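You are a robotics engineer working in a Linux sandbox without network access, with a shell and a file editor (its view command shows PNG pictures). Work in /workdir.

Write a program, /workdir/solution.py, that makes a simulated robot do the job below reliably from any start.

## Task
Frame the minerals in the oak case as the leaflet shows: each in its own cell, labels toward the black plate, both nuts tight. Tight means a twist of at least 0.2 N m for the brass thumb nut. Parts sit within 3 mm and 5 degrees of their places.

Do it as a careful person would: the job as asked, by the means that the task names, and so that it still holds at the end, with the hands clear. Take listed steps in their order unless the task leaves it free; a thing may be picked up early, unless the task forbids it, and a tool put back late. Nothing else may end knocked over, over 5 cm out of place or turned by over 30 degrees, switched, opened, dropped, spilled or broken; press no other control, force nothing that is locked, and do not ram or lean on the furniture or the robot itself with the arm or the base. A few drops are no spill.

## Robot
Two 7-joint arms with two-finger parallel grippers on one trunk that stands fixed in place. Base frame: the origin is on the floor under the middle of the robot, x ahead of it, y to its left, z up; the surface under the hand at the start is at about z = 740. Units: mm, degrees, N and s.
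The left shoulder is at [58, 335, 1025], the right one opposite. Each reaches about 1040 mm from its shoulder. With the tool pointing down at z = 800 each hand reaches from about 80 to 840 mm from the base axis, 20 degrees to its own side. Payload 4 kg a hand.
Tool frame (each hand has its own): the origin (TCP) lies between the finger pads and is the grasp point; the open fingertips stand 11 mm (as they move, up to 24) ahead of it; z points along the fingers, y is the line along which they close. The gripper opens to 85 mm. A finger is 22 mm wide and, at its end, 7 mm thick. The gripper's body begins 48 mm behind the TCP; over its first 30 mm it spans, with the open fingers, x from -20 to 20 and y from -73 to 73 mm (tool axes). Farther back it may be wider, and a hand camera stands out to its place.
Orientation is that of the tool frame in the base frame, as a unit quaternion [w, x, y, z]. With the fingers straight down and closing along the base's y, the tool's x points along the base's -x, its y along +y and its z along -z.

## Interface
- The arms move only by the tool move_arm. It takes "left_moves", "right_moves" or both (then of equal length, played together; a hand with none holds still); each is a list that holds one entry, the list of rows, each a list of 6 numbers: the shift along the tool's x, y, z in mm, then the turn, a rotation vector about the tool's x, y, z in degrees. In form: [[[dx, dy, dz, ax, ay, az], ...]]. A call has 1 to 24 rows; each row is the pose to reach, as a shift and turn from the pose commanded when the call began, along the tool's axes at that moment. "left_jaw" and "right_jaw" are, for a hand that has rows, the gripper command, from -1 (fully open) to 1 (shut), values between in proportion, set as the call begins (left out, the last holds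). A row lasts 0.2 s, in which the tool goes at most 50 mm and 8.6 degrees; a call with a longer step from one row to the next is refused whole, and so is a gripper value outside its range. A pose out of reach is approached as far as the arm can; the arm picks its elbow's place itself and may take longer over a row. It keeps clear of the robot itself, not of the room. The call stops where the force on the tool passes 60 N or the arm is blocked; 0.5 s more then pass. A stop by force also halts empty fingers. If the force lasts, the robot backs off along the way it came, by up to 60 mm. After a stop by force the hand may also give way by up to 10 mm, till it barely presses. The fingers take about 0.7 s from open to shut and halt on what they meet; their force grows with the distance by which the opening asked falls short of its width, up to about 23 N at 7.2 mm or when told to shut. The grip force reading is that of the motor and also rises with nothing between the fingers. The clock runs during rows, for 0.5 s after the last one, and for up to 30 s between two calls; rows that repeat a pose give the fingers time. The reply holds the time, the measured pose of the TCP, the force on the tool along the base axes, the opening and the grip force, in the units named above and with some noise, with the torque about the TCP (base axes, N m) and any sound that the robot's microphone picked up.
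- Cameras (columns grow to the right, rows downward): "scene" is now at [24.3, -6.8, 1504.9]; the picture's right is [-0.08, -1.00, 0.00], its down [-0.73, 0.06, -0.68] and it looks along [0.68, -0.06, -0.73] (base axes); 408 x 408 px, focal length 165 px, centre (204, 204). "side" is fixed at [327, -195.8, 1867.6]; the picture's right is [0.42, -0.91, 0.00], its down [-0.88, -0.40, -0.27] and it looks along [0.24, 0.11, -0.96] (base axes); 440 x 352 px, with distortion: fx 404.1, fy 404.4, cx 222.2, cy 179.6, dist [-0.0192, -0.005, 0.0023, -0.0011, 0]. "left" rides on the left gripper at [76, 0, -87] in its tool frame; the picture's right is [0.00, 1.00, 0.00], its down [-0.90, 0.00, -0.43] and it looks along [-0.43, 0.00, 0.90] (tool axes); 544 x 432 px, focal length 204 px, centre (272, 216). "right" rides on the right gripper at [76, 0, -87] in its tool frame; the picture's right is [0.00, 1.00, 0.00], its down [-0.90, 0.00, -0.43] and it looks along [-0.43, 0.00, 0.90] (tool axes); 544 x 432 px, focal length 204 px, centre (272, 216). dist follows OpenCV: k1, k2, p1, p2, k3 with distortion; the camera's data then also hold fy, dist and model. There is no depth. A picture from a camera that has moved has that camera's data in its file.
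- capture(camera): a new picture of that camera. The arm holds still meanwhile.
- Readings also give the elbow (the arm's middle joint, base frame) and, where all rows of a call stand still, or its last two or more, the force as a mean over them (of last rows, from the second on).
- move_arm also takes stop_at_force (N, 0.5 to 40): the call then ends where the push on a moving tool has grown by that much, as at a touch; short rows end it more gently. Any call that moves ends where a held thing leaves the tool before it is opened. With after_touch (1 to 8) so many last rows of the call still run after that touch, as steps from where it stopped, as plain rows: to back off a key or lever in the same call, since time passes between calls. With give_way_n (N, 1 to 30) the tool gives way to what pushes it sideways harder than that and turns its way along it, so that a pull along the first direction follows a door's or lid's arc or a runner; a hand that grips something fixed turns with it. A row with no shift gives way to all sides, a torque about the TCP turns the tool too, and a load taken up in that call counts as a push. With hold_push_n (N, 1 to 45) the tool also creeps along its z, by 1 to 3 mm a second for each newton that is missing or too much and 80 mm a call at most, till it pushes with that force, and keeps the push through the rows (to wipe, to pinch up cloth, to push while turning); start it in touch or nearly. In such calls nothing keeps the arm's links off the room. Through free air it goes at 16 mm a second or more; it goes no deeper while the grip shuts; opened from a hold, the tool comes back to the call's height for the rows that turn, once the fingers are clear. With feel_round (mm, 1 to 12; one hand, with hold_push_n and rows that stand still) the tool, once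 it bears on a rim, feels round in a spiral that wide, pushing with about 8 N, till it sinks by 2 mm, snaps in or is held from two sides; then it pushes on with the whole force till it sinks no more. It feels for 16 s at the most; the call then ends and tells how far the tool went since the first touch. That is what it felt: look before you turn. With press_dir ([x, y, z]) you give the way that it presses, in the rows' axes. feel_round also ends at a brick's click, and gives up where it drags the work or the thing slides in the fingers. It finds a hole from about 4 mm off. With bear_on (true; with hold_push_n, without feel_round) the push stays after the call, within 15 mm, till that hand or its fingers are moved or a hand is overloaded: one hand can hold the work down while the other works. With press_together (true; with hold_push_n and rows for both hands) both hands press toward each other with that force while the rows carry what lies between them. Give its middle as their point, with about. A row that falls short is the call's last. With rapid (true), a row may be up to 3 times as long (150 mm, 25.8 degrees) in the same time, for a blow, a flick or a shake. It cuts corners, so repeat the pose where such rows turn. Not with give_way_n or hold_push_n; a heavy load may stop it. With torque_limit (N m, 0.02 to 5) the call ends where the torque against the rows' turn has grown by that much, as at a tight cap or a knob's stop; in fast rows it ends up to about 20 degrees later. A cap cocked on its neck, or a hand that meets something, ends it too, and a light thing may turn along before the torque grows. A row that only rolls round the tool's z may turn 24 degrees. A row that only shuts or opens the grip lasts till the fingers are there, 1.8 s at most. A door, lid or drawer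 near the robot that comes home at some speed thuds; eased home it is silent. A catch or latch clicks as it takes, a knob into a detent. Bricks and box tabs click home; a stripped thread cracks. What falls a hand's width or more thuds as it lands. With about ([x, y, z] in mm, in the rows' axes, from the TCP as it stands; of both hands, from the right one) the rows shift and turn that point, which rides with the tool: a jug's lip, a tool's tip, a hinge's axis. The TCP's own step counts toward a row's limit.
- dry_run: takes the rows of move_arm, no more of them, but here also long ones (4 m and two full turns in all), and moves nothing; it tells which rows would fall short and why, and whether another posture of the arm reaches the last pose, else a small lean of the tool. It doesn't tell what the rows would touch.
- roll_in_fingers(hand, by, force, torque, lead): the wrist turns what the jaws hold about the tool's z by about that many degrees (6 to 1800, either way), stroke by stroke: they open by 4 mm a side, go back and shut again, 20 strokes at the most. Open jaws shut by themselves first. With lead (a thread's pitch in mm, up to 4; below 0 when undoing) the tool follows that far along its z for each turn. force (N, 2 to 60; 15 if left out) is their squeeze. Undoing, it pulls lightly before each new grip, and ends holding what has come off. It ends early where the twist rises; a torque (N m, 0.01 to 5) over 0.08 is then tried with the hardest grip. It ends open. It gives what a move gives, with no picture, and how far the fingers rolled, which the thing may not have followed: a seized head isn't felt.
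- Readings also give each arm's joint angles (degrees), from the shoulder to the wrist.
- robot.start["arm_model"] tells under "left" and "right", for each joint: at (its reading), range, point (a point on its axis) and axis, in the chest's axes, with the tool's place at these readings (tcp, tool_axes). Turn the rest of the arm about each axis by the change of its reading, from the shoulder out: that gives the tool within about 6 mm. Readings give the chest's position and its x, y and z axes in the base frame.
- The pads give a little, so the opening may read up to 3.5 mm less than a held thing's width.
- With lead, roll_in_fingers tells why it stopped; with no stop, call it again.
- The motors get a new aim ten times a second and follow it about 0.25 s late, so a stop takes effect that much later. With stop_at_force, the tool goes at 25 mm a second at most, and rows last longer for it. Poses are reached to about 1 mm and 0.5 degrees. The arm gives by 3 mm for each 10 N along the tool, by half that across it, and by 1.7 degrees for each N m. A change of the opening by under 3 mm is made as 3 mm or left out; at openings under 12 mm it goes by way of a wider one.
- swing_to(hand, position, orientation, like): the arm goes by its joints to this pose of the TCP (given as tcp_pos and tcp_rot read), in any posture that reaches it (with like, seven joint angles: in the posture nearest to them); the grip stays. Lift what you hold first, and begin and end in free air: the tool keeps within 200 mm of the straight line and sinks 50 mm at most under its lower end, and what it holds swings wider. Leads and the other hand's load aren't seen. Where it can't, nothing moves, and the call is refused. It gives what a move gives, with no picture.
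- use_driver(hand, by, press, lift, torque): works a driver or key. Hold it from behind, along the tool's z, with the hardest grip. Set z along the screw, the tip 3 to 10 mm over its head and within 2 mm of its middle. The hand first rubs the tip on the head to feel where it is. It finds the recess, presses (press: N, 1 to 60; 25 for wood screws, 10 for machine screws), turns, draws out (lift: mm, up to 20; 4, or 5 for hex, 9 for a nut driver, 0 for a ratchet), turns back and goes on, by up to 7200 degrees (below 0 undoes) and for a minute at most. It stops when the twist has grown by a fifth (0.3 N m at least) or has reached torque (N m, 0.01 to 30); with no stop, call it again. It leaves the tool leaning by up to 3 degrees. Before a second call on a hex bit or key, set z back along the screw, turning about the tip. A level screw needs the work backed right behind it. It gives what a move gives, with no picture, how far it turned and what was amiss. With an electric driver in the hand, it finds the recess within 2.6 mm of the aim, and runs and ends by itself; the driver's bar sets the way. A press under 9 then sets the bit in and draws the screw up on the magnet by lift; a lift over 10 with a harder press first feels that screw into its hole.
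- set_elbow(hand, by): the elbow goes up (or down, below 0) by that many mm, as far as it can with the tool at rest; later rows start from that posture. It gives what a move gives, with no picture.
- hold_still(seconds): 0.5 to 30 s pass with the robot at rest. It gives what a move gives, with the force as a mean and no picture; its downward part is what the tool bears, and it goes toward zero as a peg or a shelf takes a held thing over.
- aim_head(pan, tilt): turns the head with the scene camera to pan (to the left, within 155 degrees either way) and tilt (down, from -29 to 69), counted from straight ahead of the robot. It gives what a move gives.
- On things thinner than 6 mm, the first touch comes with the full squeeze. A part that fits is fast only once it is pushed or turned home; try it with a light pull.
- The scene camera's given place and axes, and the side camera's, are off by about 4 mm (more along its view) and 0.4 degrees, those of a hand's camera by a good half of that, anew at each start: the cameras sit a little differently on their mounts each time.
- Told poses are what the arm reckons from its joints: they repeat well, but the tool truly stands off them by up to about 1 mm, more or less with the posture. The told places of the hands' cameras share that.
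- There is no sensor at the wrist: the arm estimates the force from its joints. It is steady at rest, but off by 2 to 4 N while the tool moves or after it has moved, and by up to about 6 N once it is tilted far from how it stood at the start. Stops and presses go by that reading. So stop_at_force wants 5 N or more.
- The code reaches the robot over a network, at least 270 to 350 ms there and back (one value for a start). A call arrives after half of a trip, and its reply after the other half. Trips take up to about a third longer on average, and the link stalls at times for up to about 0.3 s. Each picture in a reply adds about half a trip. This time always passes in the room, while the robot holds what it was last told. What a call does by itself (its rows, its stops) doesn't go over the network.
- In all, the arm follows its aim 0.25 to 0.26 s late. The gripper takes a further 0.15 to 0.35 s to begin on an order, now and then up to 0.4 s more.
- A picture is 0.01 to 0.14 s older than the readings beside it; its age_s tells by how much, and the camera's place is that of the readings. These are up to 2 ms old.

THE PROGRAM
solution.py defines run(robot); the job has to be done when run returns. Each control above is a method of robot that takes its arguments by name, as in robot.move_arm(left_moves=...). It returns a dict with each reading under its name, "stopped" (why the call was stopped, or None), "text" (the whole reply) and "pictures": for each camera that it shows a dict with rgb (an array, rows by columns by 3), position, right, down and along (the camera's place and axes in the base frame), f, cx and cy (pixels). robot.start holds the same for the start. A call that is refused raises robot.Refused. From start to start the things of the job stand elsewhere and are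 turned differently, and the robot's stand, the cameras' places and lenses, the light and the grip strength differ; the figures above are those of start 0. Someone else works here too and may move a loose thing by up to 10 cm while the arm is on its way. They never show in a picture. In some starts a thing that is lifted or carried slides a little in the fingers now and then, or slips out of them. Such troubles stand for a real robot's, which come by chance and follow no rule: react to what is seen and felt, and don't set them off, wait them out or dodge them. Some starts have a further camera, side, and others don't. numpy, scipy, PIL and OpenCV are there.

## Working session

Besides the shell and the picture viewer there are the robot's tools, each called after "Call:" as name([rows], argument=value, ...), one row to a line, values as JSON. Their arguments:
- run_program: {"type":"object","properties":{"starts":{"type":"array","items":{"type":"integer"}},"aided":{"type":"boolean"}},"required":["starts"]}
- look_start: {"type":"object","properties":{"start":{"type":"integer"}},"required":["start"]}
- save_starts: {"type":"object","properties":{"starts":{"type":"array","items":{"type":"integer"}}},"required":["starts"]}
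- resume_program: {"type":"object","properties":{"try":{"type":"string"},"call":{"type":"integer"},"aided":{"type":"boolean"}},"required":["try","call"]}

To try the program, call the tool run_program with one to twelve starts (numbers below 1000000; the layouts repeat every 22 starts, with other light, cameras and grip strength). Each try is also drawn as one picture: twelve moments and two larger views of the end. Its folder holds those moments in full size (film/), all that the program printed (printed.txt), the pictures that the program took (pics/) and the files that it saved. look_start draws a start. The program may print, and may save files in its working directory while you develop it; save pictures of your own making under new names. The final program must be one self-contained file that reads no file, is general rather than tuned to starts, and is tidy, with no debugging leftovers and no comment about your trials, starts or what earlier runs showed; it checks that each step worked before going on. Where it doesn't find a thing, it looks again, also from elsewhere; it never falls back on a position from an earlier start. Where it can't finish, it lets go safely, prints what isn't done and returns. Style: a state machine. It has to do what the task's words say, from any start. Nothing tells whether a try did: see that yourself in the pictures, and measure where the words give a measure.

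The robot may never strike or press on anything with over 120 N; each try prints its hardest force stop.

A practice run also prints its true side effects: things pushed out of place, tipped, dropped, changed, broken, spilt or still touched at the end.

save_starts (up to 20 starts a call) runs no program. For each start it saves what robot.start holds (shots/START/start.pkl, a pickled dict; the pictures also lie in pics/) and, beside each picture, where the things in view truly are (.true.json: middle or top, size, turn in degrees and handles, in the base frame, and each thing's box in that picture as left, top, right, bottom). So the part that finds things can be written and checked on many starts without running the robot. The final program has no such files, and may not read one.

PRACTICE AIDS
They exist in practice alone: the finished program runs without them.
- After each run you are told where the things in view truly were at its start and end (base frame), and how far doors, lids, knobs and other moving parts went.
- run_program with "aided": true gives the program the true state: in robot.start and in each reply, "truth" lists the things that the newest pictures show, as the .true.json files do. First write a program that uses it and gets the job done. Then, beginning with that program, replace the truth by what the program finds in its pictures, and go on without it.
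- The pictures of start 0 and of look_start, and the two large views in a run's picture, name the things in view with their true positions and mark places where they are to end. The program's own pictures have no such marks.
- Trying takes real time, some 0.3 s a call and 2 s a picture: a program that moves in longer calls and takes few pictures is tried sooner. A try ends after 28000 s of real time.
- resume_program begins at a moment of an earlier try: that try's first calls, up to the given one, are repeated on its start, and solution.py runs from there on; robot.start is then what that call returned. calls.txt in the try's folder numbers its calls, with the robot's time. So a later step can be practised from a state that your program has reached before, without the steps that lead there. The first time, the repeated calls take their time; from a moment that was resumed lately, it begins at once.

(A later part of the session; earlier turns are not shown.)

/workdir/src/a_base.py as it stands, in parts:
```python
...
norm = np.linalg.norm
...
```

Call:
run_program(starts=[330,331,332,333,334,335,336,337,338,339,340,341])

```text
start 330: the program ran to its end; ended at 1425 s after 458 calls; force stops 0; side effects: none; picture: runs/049_start330/film.png
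truly, at the start (base frame, mm): oak specimen case middle [563.0, -104.0, 784.0], turned -89.0 degrees; long divider middle [688.0, -102.0, 760.0], turned -89.0 degrees; short divider middle [741.0, 59.0, 760.0], turned -89.0 degrees; short divider middle [743.0, -101.0, 760.0], turned -89.0 degrees; short divider middle [746.0, -261.0, 760.0], turned -89.0 degrees; amethyst specimen middle [580.0, 297.0, 767.0], turned -86.0 degrees; pyrite specimen middle [495.0, 120.0, 766.0], turned -93.0 degrees; malachite specimen middle [670.0, 211.0, 766.0], turned -87.0 degrees; rose quartz specimen middle [492.0, 296.0, 767.0], turned -84.0 degrees; jasper specimen middle [583.0, 121.0, 766.0], turned -91.0 degrees; lapis specimen middle [671.0, 123.0, 766.0], turned -85.0 degrees; calcite specimen middle [494.0, 208.0, 767.0], turned -94.0 degrees; obsidian specimen middle [582.0, 209.0, 767.0], turned -88.0 degrees; glazed oak front middle [629.0, -448.0, 756.0], turned 1.0 degrees; brass thumb nut middle [532.0, -320.0, 756.0], turned -89.0 degrees; brass thumb nut middle [607.0, -318.0, 756.0], turned -89.0 degrees
truly, at the end (base frame, mm): oak specimen case middle [563.0, -103.0, 784.0], turned -89.0 degrees; long divider middle [564.0, -103.0, 766.0], turned -89.0 degrees; short divider middle [563.0, -41.0, 766.0], turned 1.0 degrees; short divider middle [563.0, -104.0, 766.0], turned -179.0 degrees; short divider middle [565.0, -165.0, 766.0], turned -179.0 degrees; amethyst specimen middle [593.0, -10.0, 773.0], turned -89.0 degrees; pyrite specimen middle [595.0, -72.0, 772.0], turned -89.0 degrees; malachite specimen middle [595.0, -134.0, 772.0], turned -89.0 degrees; rose quartz specimen middle [596.0, -196.0, 773.0], turned -89.0 degrees; jasper specimen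 middle [531.0, -10.0, 772.0], turned -89.0 degrees; lapis specimen middle [532.0, -73.0, 772.0], turned -89.0 degrees; calcite specimen middle [533.0, -135.0, 773.0], turned -90.0 degrees; obsidian specimen middle [534.0, -197.0, 773.0], turned -89.0 degrees; glazed oak front middle [563.0, -104.0, 802.0], turned 91.0 degrees; brass thumb nut middle [561.0, 33.0, 816.0], turned -101.0 degrees; brass thumb nut middle [565.0, -239.0, 816.0], turned -105.0 degrees
The case is filled and closed, and both nuts are tight.

start 331: the program ran to its end; ended at 1370 s after 455 calls; force stops 0; side effects: none; picture: runs/049_start331/film.png
truly, at the start (base frame, mm): oak specimen case middle [546.0, -33.0, 784.0], turned -92.0 degrees; long divider middle [671.0, -37.0, 760.0], turned -92.0 degrees; short divider middle [731.0, 121.0, 760.0], turned -92.0 degrees; short divider middle [726.0, -39.0, 760.0], turned -92.0 degrees; short divider middle [721.0, -199.0, 760.0], turned -92.0 degrees; amethyst specimen middle [581.0, 367.0, 767.0], turned -89.0 degrees; pyrite specimen middle [488.0, 194.0, 766.0], turned -96.0 degrees; malachite specimen middle [667.0, 276.0, 766.0], turned -90.0 degrees; rose quartz specimen middle [494.0, 370.0, 767.0], turned -87.0 degrees; jasper specimen middle [576.0, 191.0, 766.0], turned -94.0 degrees; lapis specimen middle [664.0, 188.0, 766.0], turned -88.0 degrees; calcite specimen middle [491.0, 282.0, 767.0], turned -97.0 degrees; obsidian specimen middle [579.0, 279.0, 767.0], turned -91.0 degrees; glazed oak front middle [595.0, -380.0, 756.0], turned -2.0 degrees; brass thumb nut middle [504.0, -247.0, 756.0], turned -92.0 degrees; brass thumb nut middle [579.0, -249.0, 756.0], turned -92.0 degrees
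truly, at the end (base frame, mm): oak specimen case middle [546.0, -32.0, 784.0], turned -92.0 degrees; long divider middle [546.0, -32.0, 766.0], turned -92.0 degrees; short divider middle [548.0, 30.0, 766.0], turned -2.0 degrees; short divider middle [546.0, -32.0, 766.0], turned 178.0 degrees; short divider middle [544.0, -94.0, 766.0], turned 178.0 degrees; amethyst specimen middle [581.0, 60.0, 773.0], turned -92.0 degrees; pyrite specimen middle [579.0, -1.0, 772.0], turned -92.0 degrees; malachite specimen middle [576.0, -64.0, 772.0], turned -93.0 degrees; rose quartz specimen middle [574.0, -126.0, 773.0], turned -93.0 degrees; jasper specimen middle [519.0, 62.0, 772.0], turned -92.0 degrees; lapis specimen middle [516.0, 0.0, 772.0], turned -92.0 degrees; calcite specimen middle [514.0, -62.0, 773.0], turned -92.0 degrees; obsidian specimen middle [512.0, -124.0, 773.0], turned -92.0 degrees; glazed oak front middle [546.0, -32.0, 802.0], turned 88.0 degrees; brass thumb nut middle [551.0, 104.0, 816.0], turned -105.0 degrees; brass thumb nut middle [541.0, -168.0, 816.0], turned -107.0 degrees
The case is filled and closed, and both nuts are tight.

start 332: the program ran to its end; ended at 1846 s after 601 calls; force stops 0; side effects: none; picture: runs/049_start332/film.png
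truly, at the start (base frame, mm): oak specimen case middle [641.0, 111.0, 784.0], turned -81.0 degrees; long divider middle [764.0, 131.0, 760.0], turned -81.0 degrees; short divider middle [793.0, 297.0, 760.0], turned -81.0 degrees; short divider middle [818.0, 139.0, 760.0], turned -81.0 degrees; short divider middle [843.0, -19.0, 760.0], turned -81.0 degrees; amethyst specimen middle [601.0, 511.0, 767.0], turned -78.0 degrees; pyrite specimen middle [541.0, 323.0, 766.0], turned -85.0 degrees; malachite specimen middle [701.0, 438.0, 766.0], turned -79.0 degrees; rose quartz specimen middle [514.0, 497.0, 767.0], turned -76.0 degrees; jasper specimen middle [628.0, 337.0, 766.0], turned -83.0 degrees; lapis specimen middle [715.0, 351.0, 766.0], turned -77.0 degrees; calcite specimen middle [527.0, 410.0, 767.0], turned -86.0 degrees; obsidian specimen middle [614.0, 424.0, 767.0], turned -80.0 degrees; glazed oak front middle [754.0, -220.0, 756.0], turned 9.0 degrees; brass thumb nut middle [640.0, -107.0, 756.0], turned -81.0 degrees; brass thumb nut middle [714.0, -95.0, 756.0], turned -81.0 degrees
truly, at the end (base frame, mm): oak specimen case middle [640.0, 111.0, 784.0], turned -81.0 degrees; long divider middle [641.0, 111.0, 766.0], turned -81.0 degrees; short divider middle [631.0, 173.0, 766.0], turned 9.0 degrees; short divider middle [641.0, 111.0, 766.0], turned 9.0 degrees; short divider middle [650.0, 50.0, 766.0], turned 9.0 degrees; amethyst specimen middle [658.0, 207.0, 773.0], turned -81.0 degrees; pyrite specimen middle [668.0, 146.0, 772.0], turned -81.0 degrees; malachite specimen middle [676.0, 85.0, 772.0], turned -81.0 degrees; rose quartz specimen middle [686.0, 24.0, 773.0], turned -82.0 degrees; jasper specimen middle [596.0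, 198.0, 772.0], turned -81.0 degrees; lapis specimen middle [606.0, 136.0, 772.0], turned -80.0 degrees; calcite specimen middle [616.0, 77.0, 773.0], turned -82.0 degrees; obsidian specimen middle [625.0, 14.0, 773.0], turned -81.0 degrees; glazed oak front middle [641.0, 112.0, 802.0], turned 99.0 degrees; brass thumb nut middle [620.0, 246.0, 816.0], turned -83.0 degrees; brass thumb nut middle [661.0, -23.0, 816.0], turned -75.0 degrees
The short divider slipped out of the fingers.
The thumb nut slipped out of the fingers.
The case is filled and closed, and both nuts are tight.

start 333: the program ran to its end; ended at 1362 s after 449 calls; force stops 0; side effects: none; picture: runs/049_start333/film.png
truly, at the start (base frame, mm): oak specimen case middle [560.0, -52.0, 784.0], turned -86.0 degrees; long divider middle [685.0, -42.0, 760.0], turned -86.0 degrees; short divider middle [727.0, 122.0, 760.0], turned -86.0 degrees; short divider middle [740.0, -38.0, 760.0], turned -86.0 degrees; short divider middle [752.0, -197.0, 760.0], turned -86.0 degrees; amethyst specimen middle [552.0, 350.0, 767.0], turned -83.0 degrees; pyrite specimen middle [478.0, 168.0, 766.0], turned -90.0 degrees; malachite specimen middle [647.0, 269.0, 766.0], turned -84.0 degrees; rose quartz specimen middle [465.0, 343.0, 767.0], turned -81.0 degrees; jasper specimen middle [566.0, 175.0, 766.0], turned -88.0 degrees; lapis specimen middle [654.0, 181.0, 766.0], turned -82.0 degrees; calcite specimen middle [471.0, 256.0, 767.0], turned -91.0 degrees; obsidian specimen middle [559.0, 262.0, 767.0], turned -85.0 degrees; glazed oak front middle [647.0, -391.0, 756.0], turned 4.0 degrees; brass thumb nut middle [542.0, -269.0, 756.0], turned -86.0 degrees; brass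 thumb nut middle [617.0, -263.0, 756.0], turned -86.0 degrees
truly, at the end (base frame, mm): oak specimen case middle [560.0, -51.0, 784.0], turned -86.0 degrees; long divider middle [560.0, -51.0, 766.0], turned -86.0 degrees; short divider middle [556.0, 11.0, 766.0], turned 4.0 degrees; short divider middle [560.0, -51.0, 766.0], turned 4.0 degrees; short divider middle [565.0, -113.0, 766.0], turned -176.0 degrees; amethyst specimen middle [585.0, 43.0, 773.0], turned -85.0 degrees; pyrite specimen middle [589.0, -18.0, 772.0], turned -86.0 degrees; malachite specimen middle [595.0, -80.0, 772.0], turned -86.0 degrees; rose quartz specimen middle [599.0, -142.0, 773.0], turned -86.0 degrees; jasper specimen middle [523.0, 39.0, 772.0], turned -85.0 degrees; lapis specimen middle [526.0, -23.0, 772.0], turned -86.0 degrees; calcite specimen middle [532.0, -85.0, 773.0], turned -86.0 degrees; obsidian specimen middle [537.0, -147.0, 773.0], turned -86.0 degrees; glazed oak front middle [559.0, -51.0, 802.0], turned 94.0 degrees; brass thumb nut middle [550.0, 84.0, 816.0], turned -101.0 degrees; brass thumb nut middle [571.0, -187.0, 816.0], turned -99.0 degrees
The case is filled and closed, and both nuts are tight.

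start 334: the program ran to its end; ended at 1589 s after 522 calls; force stops 0; side effects: none; picture: runs/049_start334/film.png
truly, at the start (base frame, mm): oak specimen case middle [546.0, -133.0, 784.0], turned -91.0 degrees; long divider middle [671.0, -135.0, 760.0], turned -91.0 degrees; short divider middle [729.0, 24.0, 760.0], turned -91.0 degrees; short divider middle [726.0, -136.0, 760.0], turned -91.0 degrees; short divider middle [723.0, -296.0, 760.0], turned -91.0 degrees; amethyst specimen middle [576.0, 267.0, 767.0], turned -88.0 degrees; pyrite specimen middle [485.0, 93.0, 766.0], turned -95.0 degrees; malachite specimen middle [662.0, 178.0, 766.0], turned -89.0 degrees; rose quartz specimen middle [488.0, 269.0, 767.0], turned -86.0 degrees; jasper specimen middle [573.0, 91.0, 766.0], turned -93.0 degrees; lapis specimen middle [661.0, 90.0, 766.0], turned -87.0 degrees; calcite specimen middle [486.0, 181.0, 767.0], turned -96.0 degrees; obsidian specimen middle [574.0, 179.0, 767.0], turned -90.0 degrees; glazed oak front middle [600.0, -479.0, 756.0], turned -1.0 degrees; brass thumb nut middle [507.0, -348.0, 756.0], turned -91.0 degrees; brass thumb nut middle [582.0, -349.0, 756.0], turned -91.0 degrees
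truly, at the end (base frame, mm): oak specimen case middle [546.0, -132.0, 784.0], turned -91.0 degrees; long divider middle [546.0, -132.0, 766.0], turned -91.0 degrees; short divider middle [547.0, -70.0, 766.0], turned -1.0 degrees; short divider middle [546.0, -132.0, 766.0], turned 179.0 degrees; short divider middle [545.0, -194.0, 766.0], turned 179.0 degrees; amethyst specimen middle [579.0, -40.0, 773.0], turned -91.0 degrees; pyrite specimen middle [578.0, -102.0, 772.0], turned -91.0 degrees; malachite specimen middle [575.0, -164.0, 772.0], turned -91.0 degrees; rose quartz specimen middle [576.0, -226.0, 773.0], turned -91.0 degrees; jasper specimen middle [517.0, -38.0, 772.0], turned -91.0 degrees; lapis specimen middle [516.0, -100.0, 772.0], turned -91.0 degrees; calcite specimen middle [515.0, -163.0, 773.0], turned -91.0 degrees; obsidian specimen middle [513.0, -225.0, 773.0], turned -91.0 degrees; glazed oak front middle [546.0, -132.0, 802.0], turned 89.0 degrees; brass thumb nut middle [548.0, 4.0, 816.0], turned -108.0 degrees; brass thumb nut middle [543.0, -268.0, 816.0], turned -109.0 degrees
The lapis slipped out of the fingers.
The case is filled and closed, and both nuts are tight.

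start 335: the program ran to its end; ended at 1415 s after 472 calls; force stops 0; side effects: none; picture: runs/049_start335/film.png
truly, at the start (base frame, mm): oak specimen case middle [536.0, -76.0, 784.0], turned -94.0 degrees; long divider middle [661.0, -85.0, 760.0], turned -94.0 degrees; short divider middle [727.0, 71.0, 760.0], turned -94.0 degrees; short divider middle [716.0, -89.0, 760.0], turned -94.0 degrees; short divider middle [704.0, -249.0, 760.0], turned -94.0 degrees; amethyst specimen middle [588.0, 322.0, 767.0], turned -91.0 degrees; pyrite specimen middle [487.0, 153.0, 766.0], turned -98.0 degrees; malachite specimen middle [669.0, 228.0, 766.0], turned -92.0 degrees; rose quartz specimen middle [500.0, 329.0, 767.0], turned -89.0 degrees; jasper specimen middle [575.0, 147.0, 766.0], turned -96.0 degrees; lapis specimen middle [663.0, 140.0, 766.0], turned -90.0 degrees; calcite specimen middle [494.0, 241.0, 767.0], turned -99.0 degrees; obsidian specimen middle [582.0, 234.0, 767.0], turned -93.0 degrees; glazed oak front middle [571.0, -424.0, 756.0], turned -4.0 degrees; brass thumb nut middle [486.0, -288.0, 756.0], turned -94.0 degrees; brass thumb nut middle [560.0, -293.0, 756.0], turned -94.0 degrees
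truly, at the end (base frame, mm): oak specimen case middle [536.0, -76.0, 784.0], turned -94.0 degrees; long divider middle [536.0, -76.0, 766.0], turned -94.0 degrees; short divider middle [540.0, -14.0, 766.0], turned -4.0 degrees; short divider middle [536.0, -76.0, 766.0], turned 176.0 degrees; short divider middle [532.0, -137.0, 766.0], turned 176.0 degrees; amethyst specimen middle [575.0, 16.0, 773.0], turned -94.0 degrees; pyrite specimen middle [570.0, -47.0, 772.0], turned -94.0 degrees; malachite specimen middle [566.0, -110.0, 772.0], turned -94.0 degrees; rose quartz specimen middle [561.0, -171.0, 773.0], turned -94.0 degrees; jasper specimen middle [513.0, 19.0, 772.0], turned -93.0 degrees; lapis specimen middle [508.0, -43.0, 772.0], turned -94.0 degrees; calcite specimen middle [504.0, -105.0, 773.0], turned -94.0 degrees; obsidian specimen middle [499.0, -166.0, 773.0], turned -94.0 degrees; glazed oak front middle [536.0, -76.0, 802.0], turned 86.0 degrees; brass thumb nut middle [546.0, 60.0, 816.0], turned -106.0 degrees; brass thumb nut middle [526.0, -211.0, 816.0], turned -108.0 degrees
The case is filled and closed, and both nuts are tight.

start 336: the program ran to its end; ended at 1552 s after 510 calls; force stops 0; side effects: none; picture: runs/049_start336/film.png
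truly, at the start (base frame, mm): oak specimen case middle [575.0, -107.0, 784.0], turned -92.0 degrees; long divider middle [700.0, -112.0, 760.0], turned -92.0 degrees; short divider middle [761.0, 46.0, 760.0], turned -92.0 degrees; short divider middle [755.0, -113.0, 760.0], turned -92.0 degrees; short divider middle [749.0, -273.0, 760.0], turned -92.0 degrees; amethyst specimen middle [613.0, 293.0, 767.0], turned -89.0 degrees; pyrite specimen middle [519.0, 120.0, 766.0], turned -96.0 degrees; malachite specimen middle [698.0, 202.0, 766.0], turned -90.0 degrees; rose quartz specimen middle [525.0, 296.0, 767.0], turned -87.0 degrees; jasper specimen middle [606.0, 117.0, 766.0], turned -94.0 degrees; lapis specimen middle [694.0, 114.0, 766.0], turned -88.0 degrees; calcite specimen middle [522.0, 208.0, 767.0], turned -97.0 degrees; obsidian specimen middle [610.0, 205.0, 767.0], turned -91.0 degrees; glazed oak front middle [623.0, -454.0, 756.0], turned -2.0 degrees; brass thumb nut middle [533.0, -321.0, 756.0], turned -92.0 degrees; brass thumb nut middle [608.0, -323.0, 756.0], turned -92.0 degrees
truly, at the end (base frame, mm): oak specimen case middle [575.0, -106.0, 784.0], turned -92.0 degrees; long divider middle [575.0, -105.0, 766.0], turned -92.0 degrees; short divider middle [577.0, -44.0, 766.0], turned -2.0 degrees; short divider middle [575.0, -106.0, 766.0], turned 178.0 degrees; short divider middle [573.0, -167.0, 766.0], turned 178.0 degrees; amethyst specimen middle [609.0, -15.0, 773.0], turned -92.0 degrees; pyrite specimen middle [607.0, -76.0, 772.0], turned -92.0 degrees; malachite specimen middle [604.0, -138.0, 772.0], turned -92.0 degrees; rose quartz specimen middle [603.0, -200.0, 773.0], turned -92.0 degrees; jasper specimen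 middle [548.0, -11.0, 772.0], turned -92.0 degrees; lapis specimen middle [545.0, -74.0, 772.0], turned -92.0 degrees; calcite specimen middle [542.0, -136.0, 773.0], turned -92.0 degrees; obsidian specimen middle [539.0, -198.0, 773.0], turned -92.0 degrees; glazed oak front middle [574.0, -105.0, 802.0], turned 88.0 degrees; brass thumb nut middle [580.0, 30.0, 816.0], turned -116.0 degrees; brass thumb nut middle [569.0, -242.0, 816.0], turned -104.0 degrees
The case is filled and closed, and both nuts are tight.

start 337: the program ran to its end; ended at 1410 s after 451 calls; force stops 0; side effects: none; picture: runs/049_start337/film.png
truly, at the start (base frame, mm): oak specimen case middle [556.0, -62.0, 784.0], turned -86.0 degrees; long divider middle [681.0, -53.0, 760.0], turned -86.0 degrees; short divider middle [724.0, 110.0, 760.0], turned -86.0 degrees; short divider middle [736.0, -49.0, 760.0], turned -86.0 degrees; short divider middle [747.0, -209.0, 760.0], turned -86.0 degrees; amethyst specimen middle [550.0, 339.0, 767.0], turned -83.0 degrees; pyrite specimen middle [475.0, 157.0, 766.0], turned -90.0 degrees; malachite specimen middle [644.0, 258.0, 766.0], turned -84.0 degrees; rose quartz specimen middle [463.0, 333.0, 767.0], turned -81.0 degrees; jasper specimen middle [563.0, 164.0, 766.0], turned -88.0 degrees; lapis specimen middle [651.0, 170.0, 766.0], turned -82.0 degrees; calcite specimen middle [469.0, 245.0, 767.0], turned -91.0 degrees; obsidian specimen middle [557.0, 251.0, 767.0], turned -85.0 degrees; glazed oak front middle [641.0, -402.0, 756.0], turned 4.0 degrees; brass thumb nut middle [537.0, -279.0, 756.0], turned -86.0 degrees; brass thumb nut middle [612.0, -274.0, 756.0], turned -86.0 degrees
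truly, at the end (base frame, mm): oak specimen case middle [556.0, -61.0, 784.0], turned -86.0 degrees; long divider middle [556.0, -61.0, 766.0], turned -86.0 degrees; short divider middle [552.0, 1.0, 766.0], turned 4.0 degrees; short divider middle [557.0, -61.0, 766.0], turned 4.0 degrees; short divider middle [561.0, -123.0, 766.0], turned -176.0 degrees; amethyst specimen middle [582.0, 33.0, 773.0], turned -86.0 degrees; pyrite specimen middle [586.0, -29.0, 772.0], turned -86.0 degrees; malachite specimen middle [590.0, -91.0, 772.0], turned -86.0 degrees; rose quartz specimen middle [593.0, -153.0, 773.0], turned -87.0 degrees; jasper specimen middle [520.0, 30.0, 772.0], turned -86.0 degrees; lapis specimen middle [523.0, -33.0, 772.0], turned -86.0 degrees; calcite specimen middle [527.0, -94.0, 773.0], turned -87.0 degrees; obsidian specimen middle [532.0, -157.0, 773.0], turned -86.0 degrees; glazed oak front middle [556.0, -61.0, 802.0], turned 93.0 degrees; brass thumb nut middle [547.0, 74.0, 816.0], turned -97.0 degrees; brass thumb nut middle [565.0, -197.0, 816.0], turned -100.0 degrees
The case is filled and closed, and both nuts are tight.

start 338: the program ran to its end; ended at 1465 s after 482 calls; force stops 0; side effects: none; picture: runs/049_start338/film.png
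truly, at the start (base frame, mm): oak specimen case middle [603.0, -32.0, 784.0], turned -103.0 degrees; long divider middle [725.0, -60.0, 760.0], turned -103.0 degrees; short divider middle [815.0, 83.0, 760.0], turned -103.0 degrees; short divider middle [778.0, -73.0, 760.0], turned -103.0 degrees; short divider middle [742.0, -228.0, 760.0], turned -103.0 degrees; amethyst specimen middle [717.0, 354.0, 767.0], turned -100.0 degrees; pyrite specimen middle [591.0, 202.0, 766.0], turned -107.0 degrees; malachite specimen middle [782.0, 248.0, 766.0], turned -101.0 degrees; rose quartz specimen middle [631.0, 374.0, 767.0], turned -98.0 degrees; jasper specimen middle [677.0, 182.0, 766.0], turned -105.0 degrees; lapis specimen middle [762.0, 162.0, 766.0], turned -99.0 degrees; calcite specimen middle [611.0, 288.0, 767.0], turned -108.0 degrees; obsidian specimen middle [697.0, 268.0, 767.0], turned -102.0 degrees; glazed oak front middle [583.0, -381.0, 756.0], turned -13.0 degrees; brass thumb nut middle [520.0, -233.0, 756.0], turned -103.0 degrees; brass thumb nut middle [593.0, -250.0, 756.0], turned -103.0 degrees
truly, at the end (base frame, mm): oak specimen case middle [604.0, -29.0, 784.0], turned -103.0 degrees; long divider middle [605.0, -29.0, 766.0], turned -103.0 degrees; short divider middle [618.0, 31.0, 766.0], turned 167.0 degrees; short divider middle [605.0, -29.0, 766.0], turned 167.0 degrees; short divider middle [591.0, -89.0, 766.0], turned 167.0 degrees; amethyst specimen middle [657.0, 56.0, 773.0], turned -103.0 degrees; pyrite specimen middle [643.0, -6.0, 772.0], turned -103.0 degrees; malachite specimen middle [628.0, -67.0, 772.0], turned -103.0 degrees; rose quartz specimen middle [615.0, -127.0, 773.0], turned -103.0 degrees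; jasper specimen middle [596.0, 68.0, 772.0], turned -103.0 degrees; lapis specimen middle [582.0, 9.0, 772.0], turned -102.0 degrees; calcite specimen middle [568.0, -52.0, 773.0], turned -103.0 degrees; obsidian specimen middle [554.0, -113.0, 773.0], turned -103.0 degrees; glazed oak front middle [604.0, -30.0, 802.0], turned 77.0 degrees; brass thumb nut middle [634.0, 104.0, 816.0], turned -125.0 degrees; brass thumb nut middle [574.0, -162.0, 816.0], turned -130.0 degrees
The case is filled and closed, and both nuts are tight.

start 339: the program ran to its end; ended at 1493 s after 471 calls; force stops 0; side effects: none; picture: runs/049_start339/film.png
truly, at the start (base frame, mm): oak specimen case middle [606.0, -47.0, 784.0], turned -92.0 degrees; long divider middle [731.0, -51.0, 760.0], turned -92.0 degrees; short divider middle [790.0, 107.0, 760.0], turned -92.0 degrees; short divider middle [786.0, -53.0, 760.0], turned -92.0 degrees; short divider middle [781.0, -213.0, 760.0], turned -92.0 degrees; amethyst specimen middle [641.0, 353.0, 767.0], turned -89.0 degrees; pyrite specimen middle [547.0, 179.0, 766.0], turned -96.0 degrees; malachite specimen middle [726.0, 262.0, 766.0], turned -90.0 degrees; rose quartz specimen middle [553.0, 355.0, 767.0], turned -87.0 degrees; jasper specimen middle [635.0, 177.0, 766.0], turned -94.0 degrees; lapis specimen middle [723.0, 174.0, 766.0], turned -88.0 degrees; calcite specimen middle [550.0, 267.0, 767.0], turned -97.0 degrees; obsidian specimen middle [638.0, 265.0, 767.0], turned -91.0 degrees; glazed oak front middle [655.0, -394.0, 756.0], turned -2.0 degrees; brass thumb nut middle [564.0, -261.0, 756.0], turned -92.0 degrees; brass thumb nut middle [639.0, -264.0, 756.0], turned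 -92.0 degrees
truly, at the end (base frame, mm): oak specimen case middle [605.0, -47.0, 784.0], turned -92.0 degrees; long divider middle [605.0, -47.0, 766.0], turned -92.0 degrees; short divider middle [608.0, 14.0, 766.0], turned -2.0 degrees; short divider middle [605.0, -48.0, 766.0], turned 178.0 degrees; short divider middle [603.0, -109.0, 766.0], turned 178.0 degrees; amethyst specimen middle [639.0, 44.0, 773.0], turned -92.0 degrees; pyrite specimen middle [637.0, -18.0, 772.0], turned -92.0 degrees; malachite specimen middle [636.0, -80.0, 772.0], turned -92.0 degrees; rose quartz specimen middle [633.0, -141.0, 773.0], turned -92.0 degrees; jasper specimen middle [578.0, 47.0, 772.0], turned -92.0 degrees; lapis specimen middle [576.0, -16.0, 772.0], turned -92.0 degrees; calcite specimen middle [573.0, -77.0, 773.0], turned -92.0 degrees; obsidian specimen middle [571.0, -140.0, 773.0], turned -92.0 degrees; glazed oak front middle [604.0, -47.0, 802.0], turned 88.0 degrees; brass thumb nut middle [610.0, 89.0, 816.0], turned -106.0 degrees; brass thumb nut middle [600.0, -183.0, 816.0], turned 83.0 degrees
The case is filled and closed, and both nuts are tight.

start 340: the program ran to its end; ended at 1890 s after 656 calls; force stops 0; side effects: none; picture: runs/049_start340/film.png
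truly, at the start (base frame, mm): oak specimen case middle [580.0, 38.0, 784.0], turned -83.0 degrees; long divider middle [704.0, 54.0, 760.0], turned -83.0 degrees; short divider middle [738.0, 220.0, 760.0], turned -83.0 degrees; short divider middle [758.0, 61.0, 760.0], turned -83.0 degrees; short divider middle [779.0, -98.0, 760.0], turned -83.0 degrees; amethyst specimen middle [551.0, 439.0, 767.0], turned -80.0 degrees; pyrite specimen middle [487.0, 253.0, 766.0], turned -87.0 degrees; malachite specimen middle [650.0, 363.0, 766.0], turned -81.0 degrees; rose quartz specimen middle [464.0, 427.0, 767.0], turned -78.0 degrees; jasper specimen middle [574.0, 264.0, 766.0], turned -85.0 degrees; lapis specimen middle [661.0, 275.0, 766.0], turned -79.0 degrees; calcite specimen middle [475.0, 340.0, 767.0], turned -88.0 degrees; obsidian specimen middle [563.0, 351.0, 767.0], turned -82.0 degrees; glazed oak front middle [684.0, -297.0, 756.0], turned 7.0 degrees; brass thumb nut middle [573.0, -180.0, 756.0], turned -83.0 degrees; brass thumb nut middle [647.0, -170.0, 756.0], turned -83.0 degrees
truly, at the end (base frame, mm): oak specimen case middle [580.0, 39.0, 784.0], turned -83.0 degrees; long divider middle [580.0, 39.0, 766.0], turned -83.0 degrees; short divider middle [572.0, 101.0, 766.0], turned 7.0 degrees; short divider middle [580.0, 39.0, 766.0], turned 7.0 degrees; short divider middle [588.0, -22.0, 766.0], turned 7.0 degrees; amethyst specimen middle [600.0, 136.0, 773.0], turned -82.0 degrees; pyrite specimen middle [607.0, 74.0, 772.0], turned -82.0 degrees; malachite specimen middle [615.0, 13.0, 772.0], turned -83.0 degrees; rose quartz specimen middle [623.0, -50.0, 773.0], turned -83.0 degrees; jasper specimen middle [539.0, 128.0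, 772.0], turned -82.0 degrees; lapis specimen middle [546.0, 66.0, 772.0], turned -83.0 degrees; calcite specimen middle [554.0, 4.0, 773.0], turned -83.0 degrees; obsidian specimen middle [562.0, -57.0, 773.0], turned -83.0 degrees; glazed oak front middle [581.0, 40.0, 802.0], turned 97.0 degrees; brass thumb nut middle [563.0, 174.0, 816.0], turned -82.0 degrees; brass thumb nut middle [597.0, -96.0, 816.0], turned -95.0 degrees
The pyrite slipped out of the fingers.
The obsidian slipped out of the fingers.
The thumb nut slipped out of the fingers.
The case is filled and closed, and both nuts are tight.

start 341: the program ran to its end; ended at 1406 s after 451 calls; force stops 0; side effects: none; picture: runs/049_start341/film.png
truly, at the start (base frame, mm): oak specimen case middle [562.0, -66.0, 784.0], turned -83.0 degrees; long divider middle [686.0, -50.0, 760.0], turned -83.0 degrees; short divider middle [721.0, 116.0, 760.0], turned -83.0 degrees; short divider middle [741.0, -43.0, 760.0], turned -83.0 degrees; short divider middle [761.0, -202.0, 760.0], turned -83.0 degrees; amethyst specimen middle [535.0, 335.0, 767.0], turned -80.0 degrees; pyrite specimen middle [470.0, 149.0, 766.0], turned -87.0 degrees; malachite specimen middle [633.0, 259.0, 766.0], turned -81.0 degrees; rose quartz specimen middle [448.0, 324.0, 767.0], turned -78.0 degrees; jasper specimen middle [557.0, 161.0, 766.0], turned -85.0 degrees; lapis specimen middle [644.0, 172.0, 766.0], turned -79.0 degrees; calcite specimen middle [459.0, 237.0, 767.0], turned -88.0 degrees; obsidian specimen middle [546.0, 248.0, 767.0], turned -82.0 degrees; glazed oak front middle [665.0, -400.0, 756.0], turned 7.0 degrees; brass thumb nut middle [555.0, -283.0, 756.0],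 turned -83.0 degrees; brass thumb nut middle [629.0, -274.0, 756.0], turned -83.0 degrees
truly, at the end (base frame, mm): oak specimen case middle [562.0, -66.0, 784.0], turned -83.0 degrees; long divider middle [562.0, -66.0, 766.0], turned -83.0 degrees; short divider middle [555.0, -4.0, 766.0], turned 7.0 degrees; short divider middle [563.0, -65.0, 766.0], turned 7.0 degrees; short divider middle [570.0, -127.0, 766.0], turned -173.0 degrees; amethyst specimen middle [581.0, 30.0, 773.0], turned -83.0 degrees; pyrite specimen middle [590.0, -31.0, 772.0], turned -83.0 degrees; malachite specimen middle [596.0, -93.0, 772.0], turned -83.0 degrees; rose quartz specimen middle [604.0, -154.0, 773.0], turned -83.0 degrees; jasper specimen middle [520.0, 23.0, 772.0], turned -82.0 degrees; lapis specimen middle [528.0, -39.0, 772.0], turned -82.0 degrees; calcite specimen middle [535.0, -100.0, 773.0], turned -84.0 degrees; obsidian specimen middle [542.0, -162.0, 773.0], turned -83.0 degrees; glazed oak front middle [562.0, -66.0, 802.0], turned 97.0 degrees; brass thumb nut middle [546.0, 69.0, 816.0], turned -91.0 degrees; brass thumb nut middle [579.0, -201.0, 816.0], turned -94.0 degrees
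The case is filled and closed, and both nuts are tight.
```

```bash
cd /workdir; ls runs/049_start330; head -c 600 runs/049_start330/printed.txt; tail -12 runs/049_start330/calls.txt | cut -c1-300; grep -n "VERDICT" -B22 devlog.py | head -60
```

```text
calls.txt
film
film.png
pics
printed.txt
solution.py
The case is filled and closed, and both nuts are tight.
447 1203.8 s move_arm
448 1206.3 s move_arm
449 1208.9 s move_arm
450 1211.3 s move_arm
451 1274.9 s roll_in_fingers
452 1347.1 s roll_in_fingers
453 1388.2 s roll_in_fingers
454 1400.9 s roll_in_fingers
455 1413.1 s roll_in_fingers
456 1414.8 s move_arm
457 1416.5 s move_arm
458 1424.9 s swing_to
98-    j=JOB; i=j.parts.index(j.part) if j.part else -1
99-    if i in LAY and j.held is not None and j.tag.startswith('carry'):
100-        x,y,z,yaw,roll=LAY.pop(i); a.move(a.chain.within_reach(raised(a.tool,70)),step=15); T=j.case@pose(x,y,z,rz=yaw)@pose(ry=roll)
101-        T=max([T@pose(rz=t)@inv(j.held) for t in j.part.kind.turns],key=lambda T:min(30,a.chain.slack(T))-gap(T,a.tool)[1]/30)
102-        a.go(a.chain.within_reach(raised(T,max(0,110-z)))); a.move(T,step=12,stop_at_force=8); log('  DROP lay')
103-        a.jaws(a.opening+30); _play(a,np.zeros((3,6))); a.move(backed(a.tool,45),step=12); a.jaws(0); return
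104-    if DROP.get(i) and j.held is not None and j.tag.startswith('carry') and j.errand is Errand.FIT:
105-        far=norm((a.tool[:3,:3]@np.asarray(rows[-1][:3]))[:2])>45; f=DROP[i][0]
106-        if (f<0)!=far:
107-            del DROP[i][0]; k=max(1,min(len(rows)-1,int(abs(f)*(len(rows)-2*far)))); _play(a,rows[:k]); log('  DROP',f)
108-            _play(a,[six(inv(pose(*rows[k-1]))@pose(*r)) for r in rows[k:k+3]],a.opening+14); _play(a,np.zeros((2,6))); _play(a,np.zeros((5,6)),0); return
109-    _play(a,rows,opening,**o)
110-Arm.play=play
111-def verdict(robot):
112-    T=robot.r.capture(camera='scene').get('truth')
113-    if not T: return
114-    c=next(t for t in T if 'case' in t['name']); C=pose(*c['centre'][:2],749,rz=c['yaw']+90); bad=[]
115-    for p in parts_in_order():
116-        G_=C@p.goal; U=[t for t in T if p.name.split()[-1][:4] in t['name'] and p.name[:4] in t['name']]
117-        if not U: bad.append(p.name+' unseen'); continue
118-        t=min(U,key=lambda t:norm(t['centre']-G_[:3,3])); e=norm(np.r_[t['centre'][:2],t['foot_top_z'][0]]-G_[:3,3]); y=wrap(t['yaw']+90-yaw_of(G_),360 if p.kind is SPECIMEN else 180)*(p.kind is not THUMB_NUT)
119-        if e>2.9 or abs(y)>4 or t['tilt']>4: bad.append(f'{p.name} {e:.0f}mm {y:.0f}deg')
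120:    s='VERDICT '+('OK' if not bad else 'BAD '+', '.join(bad[:4])); print(s); log(s)
```

View /workdir/runs/049_start340/film.png

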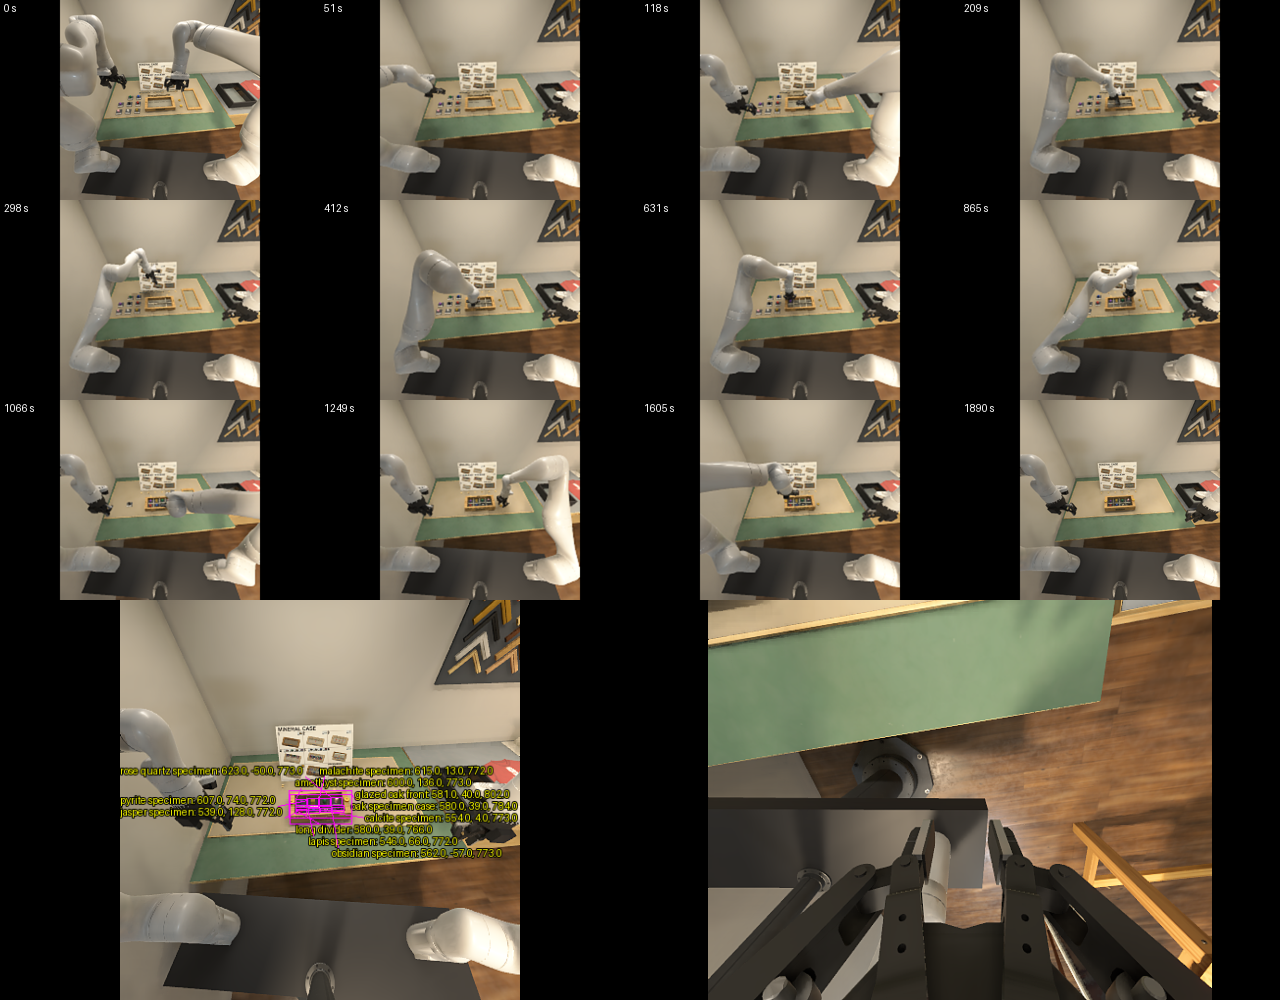

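```bash
cd /workdir && cat > tend.py <<'E'
"""tend.py FILE: rows 'start  x y yaw (case) ; x y z yaw for the 15 parts'"""
import sys,numpy as np
G=[(0,0,766,0,180),(0,62,766,90,180),(0,0,766,90,180),(0,-62,766,90,180)]+[(x,y,772.5,0,360) for x in (31,-31) for y in (93,31,-31,-93)]+[(0,0,802,0,180),(0,136,816,0,1e-9),(0,-136,816,0,1e-9)]
N='long s1 s2 s3 ame pyr mal rose jas lap cal obs front n1 n2'.split()
for l in open(sys.argv[1]):
    if not l.strip(): continue
    h,*P=l.split(';'); s,cx,cy,cw=map(float,h.split()); P=np.array([list(map(float,p.split())) for p in P]); assert len(P)==15
    g=np.array(G); out=[]
    for dw in np.linspace(-.5,.5,11):
        a=np.radians(cw+90+dw); R=np.array([[np.cos(a),-np.sin(a)],[np.sin(a),np.cos(a)]])
        e=np.linalg.norm(np.c_[P[:,:2]-(g[:,:2]@R.T+[cx,cy]),P[:,2]-g[:,2]],axis=1); out.append((e[-2:]@e[-2:],e))
    e=min(out,key=lambda o:o[0])[1]
    w=np.abs((P[:,3]-cw-g[:,3]+g[:,4]/2)%g[:,4]-g[:,4]/2)
    print(int(s),f'worst {e.max():.1f} mm ({N[e.argmax()]}), {w.max():.0f} deg','OK' if e.max()<3 and w.max()<5 else 'CHECK')
E
cat > e049.txt <<'E'
330 563 -103 -89;564 -103 766 -89;563 -41 766 1;563 -104 766 -179;565 -165 766 -179;593 -10 773 -89;595 -72 772 -89;595 -134 772 -89;596 -196 773 -89;531 -10 772 -89;532 -73 772 -89;533 -135 773 -90;534 -197 773 -89;563 -104 802 91;561 33 816 0;565 -239 816 0
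331 546 -32 -92;546 -32 766 -92;548 30 766 -2;546 -32 766 178;544 -94 766 178;581 60 773 -92;579 -1 772 -92;576 -64 772 -93;574 -126 773 -93;519 62 772 -92;516 0 772 -92;514 -62 773 -92;512 -124 773 -92;546 -32 802 88;551 104 816 0;541 -168 816 0
332 640 111 -81;641 111 766 -81;631 173 766 9;641 111 766 9;650 50 766 9;658 207 773 -81;668 146 772 -81;676 85 772 -81;686 24 773 -82;596 198 772 -81;606 136 772 -80;616 77 773 -82;625 14 773 -81;641 112 802 99;620 246 816 0;661 -23 816 0
333 560 -51 -86;560 -51 766 -86;556 11 766 4;560 -51 766 4;565 -113 766 -176;585 43 773 -85;589 -18 772 -86;595 -80 772 -86;599 -142 773 -86;523 39 772 -85;526 -23 772 -86;532 -85 773 -86;537 -147 773 -86;559 -51 802 94;550 84 816 0;571 -187 816 0
334 546 -132 -91;546 -132 766 -91;547 -70 766 -1;546 -132 766 179;545 -194 766 179;579 -40 773 -91;578 -102 772 -91;575 -164 772 -91;576 -226 773 -91;517 -38 772 -91;516 -100 772 -91;515 -163 773 -91;513 -225 773 -91;546 -132 802 89;548 4 816 0;543 -268 816 0
335 536 -76 -94;536 -76 766 -94;540 -14 766 -4;536 -76 766 176;532 -137 766 176;575 16 773 -94;570 -47 772 -94;566 -110 772 -94;561 -171 773 -94;513 19 772 -93;508 -43 772 -94;504 -105 773 -94;499 -166 773 -94;536 -76 802 86;546 60 816 0;526 -211 816 0
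336 575 -106 -92;575 -105 766 -92;577 -44 766 -2;575 -106 766 178;573 -167 766 178;609 -15 773 -92;607 -76 772 -92;604 -138 772 -92;603 -200 773 -92;548 -11 772 -92;545 -74 772 -92;542 -136 773 -92;539 -198 773 -92;574 -105 802 88;580 30 816 0;569 -242 816 0
337 556 -61 -86;556 -61 766 -86;552 1 766 4;557 -61 766 4;561 -123 766 -176;582 33 773 -86;586 -29 772 -86;590 -91 772 -86;593 -153 773 -87;520 30 772 -86;523 -33 772 -86;527 -94 773 -87;532 -157 773 -86;556 -61 802 93;547 74 816 0;565 -197 816 0
338 604 -29 -103;605 -29 766 -103;618 31 766 167;605 -29 766 167;591 -89 766 167;657 56 773 -103;643 -6 772 -103;628 -67 772 -103;615 -127 773 -103;596 68 772 -103;582 9 772 -102;568 -52 773 -103;554 -113 773 -103;604 -30 802 77;634 104 816 0;574 -162 816 0
339 605 -47 -92;605 -47 766 -92;608 14 766 -2;605 -48 766 178;603 -109 766 178;639 44 773 -92;637 -18 772 -92;636 -80 772 -92;633 -141 773 -92;578 47 772 -92;576 -16 772 -92;573 -77 773 -92;571 -140 773 -92;604 -47 802 88;610 89 816 0;600 -183 816 0
340 580 39 -83;580 39 766 -83;572 101 766 7;580 39 766 7;588 -22 766 7;600 136 773 -82;607 74 772 -82;615 13 772 -83;623 -50 773 -83;539 128 772 -82;546 66 772 -83;554 4 773 -83;562 -57 773 -83;581 40 802 97;563 174 816 0;597 -96 816 0
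341 562 -66 -83;562 -66 766 -83;555 -4 766 7;563 -65 766 7;570 -127 766 -173;581 30 773 -83;590 -31 772 -83;596 -93 772 -83;604 -154 773 -83;520 23 772 -82;528 -39 772 -82;535 -100 773 -84;542 -162 773 -83;562 -66 802 97;546 69 816 0;579 -201 816 0
E
python tend.py e049.txt; ls runs/049_start340/pics | tail -8; grep -n "def roll" -A22 src/d_arm.py; grep -h -i "roll" runs/048_start312/log.txt | cut -c1-420 | tail -12
```

```text
330 worst 1.6 mm (pyr), 1 deg OK
331 worst 1.5 mm (pyr), 1 deg OK
332 worst 2.4 mm (cal), 1 deg OK
333 worst 1.8 mm (mal), 1 deg OK
334 worst 1.5 mm (mal), 0 deg OK
335 worst 2.0 mm (ame), 1 deg OK
336 worst 1.4 mm (obs), 0 deg OK
337 worst 1.6 mm (mal), 1 deg OK
338 worst 2.6 mm (ame), 1 deg OK
339 worst 1.5 mm (mal), 0 deg OK
340 worst 1.6 mm (jas), 1 deg OK
341 worst 1.4 mm (s2), 1 deg OK
688_right.json
688_right.png
690_right.json
690_right.png
696_right.json
696_right.png
698_right.json
698_right.png
186:    def roll(self, by, torque):
187-        """Turns a nut with the fingers. Returns how far they went, and whether the twist rose to the torque."""
188-        reply = self.robot.roll_in_fingers(hand=self.side, by=by, force=15, torque=torque, lead=float(np.sign(by)) * PITCH)
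189-        self.read(reply)
190-        return abs(reply["fingers rolled"]), "twist" in (self.stopped or "")
191-
192-    def look(self):
193-        picture, joints = self.robot.capture(camera=self.side)["pictures"][self.side], self.joints
194-
195-        def reckon():
196-            tool = self.true_tool(camera_pose(picture) @ inv(self.mount), joints)
197-            return tool, tool @ self.mount @ pose(*self.faults[7:])
198-
199-        view = View(picture, reckon, self.opening)
200-        self.tool = view.tool
201-        return view
202-
203-
204-def camera_pose(picture):
205-    return frame([picture["right"], picture["down"], picture["along"]], picture["position"])
206-
207-
  #714 roll<tighten r 2003.5 [548.7   3.5 841. ] [   0.2    0.8 -151.5] F [0.2 1.9 2.6] w 38.8 0.1 [  52   52   37   72  -32   66 -165]  ['fingers rolled: 870.0']
  #715 roll<tighten r 2063.0 [548.7   3.8 840. ] [   0.6   -0.3 -151.3] F [-0.6  1.2  2.3] w 38.8 0.1 [  52   52   37   72  -31   66 -165]  ['fingers rolled: 720.0']
  #716 roll<tighten r 2127.1 [548.    3.4 838.3] [  0.3  -0.1 -15.3] F [-0.3  2.4 -1. ] w 39.1 0.0 [ 36  49   4  71  -4  60 -47] the twist at the wrist rose to the torque asked for ['fingers rolled: 560.0']
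  #717 roll<tighten r 2139.1 [548.2   3.4 838.4] [  0.3  -0.1 -29.3] F [-0.5  2.   1.4] w 38.0 0.1 [ 38  49   8  71  -7  61 -59] the twist at the wrist rose to the torque asked for ['fingers rolled: 11.0']
  #718 roll<tighten r 2151.5 [548.5   3.3 838.4] [  0.1   0.  -33.7] F [-0.5  0.3  0.3] w 38.0 0.1 [ 39  49   9  71  -8  61 -63] the twist at the wrist rose to the torque asked for ['fingers rolled: 1.0']
  #746 roll<tighten r 2269.1 [ 543.2 -268.5  841.8] [ -0.3   0.5 158.4] F [-0.7  1.2  0.5] w 38.8 0.1 [  39   46   54   96  -42   60 -173]  ['fingers rolled: 920.0']
  #747 roll<tighten r 2329.1 [ 543.3 -268.7  839.5] [ -0.2  -0.2 158.7] F [-0.5  1.1  2.1] w 38.8 0.1 [  39   46   53   96  -42   59 -173]  ['fingers rolled: 720.0']
  #748 roll<tighten r 2381.7 [ 542.8 -268.2  838.4] [  -0.3   -0.6 -122.4] F [ 0.   1.2 -0.5] w 39.1 0.1 [  29   40   34   96  -26   52 -107] the twist at the wrist rose to the torque asked for ['fingers rolled: 502.0']
  #749 roll<tighten r 2394.2 [ 542.9 -268.2  838.5] [  -0.4   -0.4 -136.2] F [ 0.7  1.2 -0.6] w 38.0 0.0 [  30   41   37   96  -29   53 -118] the twist at the wrist rose to the torque asked for ['fingers rolled: 11.0']
  #750 roll<tighten r 2406.0 [ 543.  -268.1  838.4] [  -0.6   -0.3 -142.5] F [0.4 0.8 1. ] w 38.0 0.1 [  31   42   39   96  -30   54 -124] the twist at the wrist rose to the torque asked for ['fingers rolled: 2.0']
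```

```bash
cd /workdir && cat > t.py <<'E'
import glob,cv2,numpy as np
ims=[]
for s in (332,338,340,341):
    f=sorted(glob.glob(f'runs/049_start{s}/pics/*.png'))[-2]
    im=cv2.imread(f); im=cv2.resize(im,None,fx=1.4,fy=1.4,interpolation=cv2.INTER_CUBIC); cv2.putText(im,str(s),(8,24),0,0.8,(0,255,255),2); ims.append(im)
cv2.imwrite('v/a.png',np.vstack([np.hstack(ims[:2]),np.hstack(ims[2:])]))
E
python t.py
```

```text
(no output)
```

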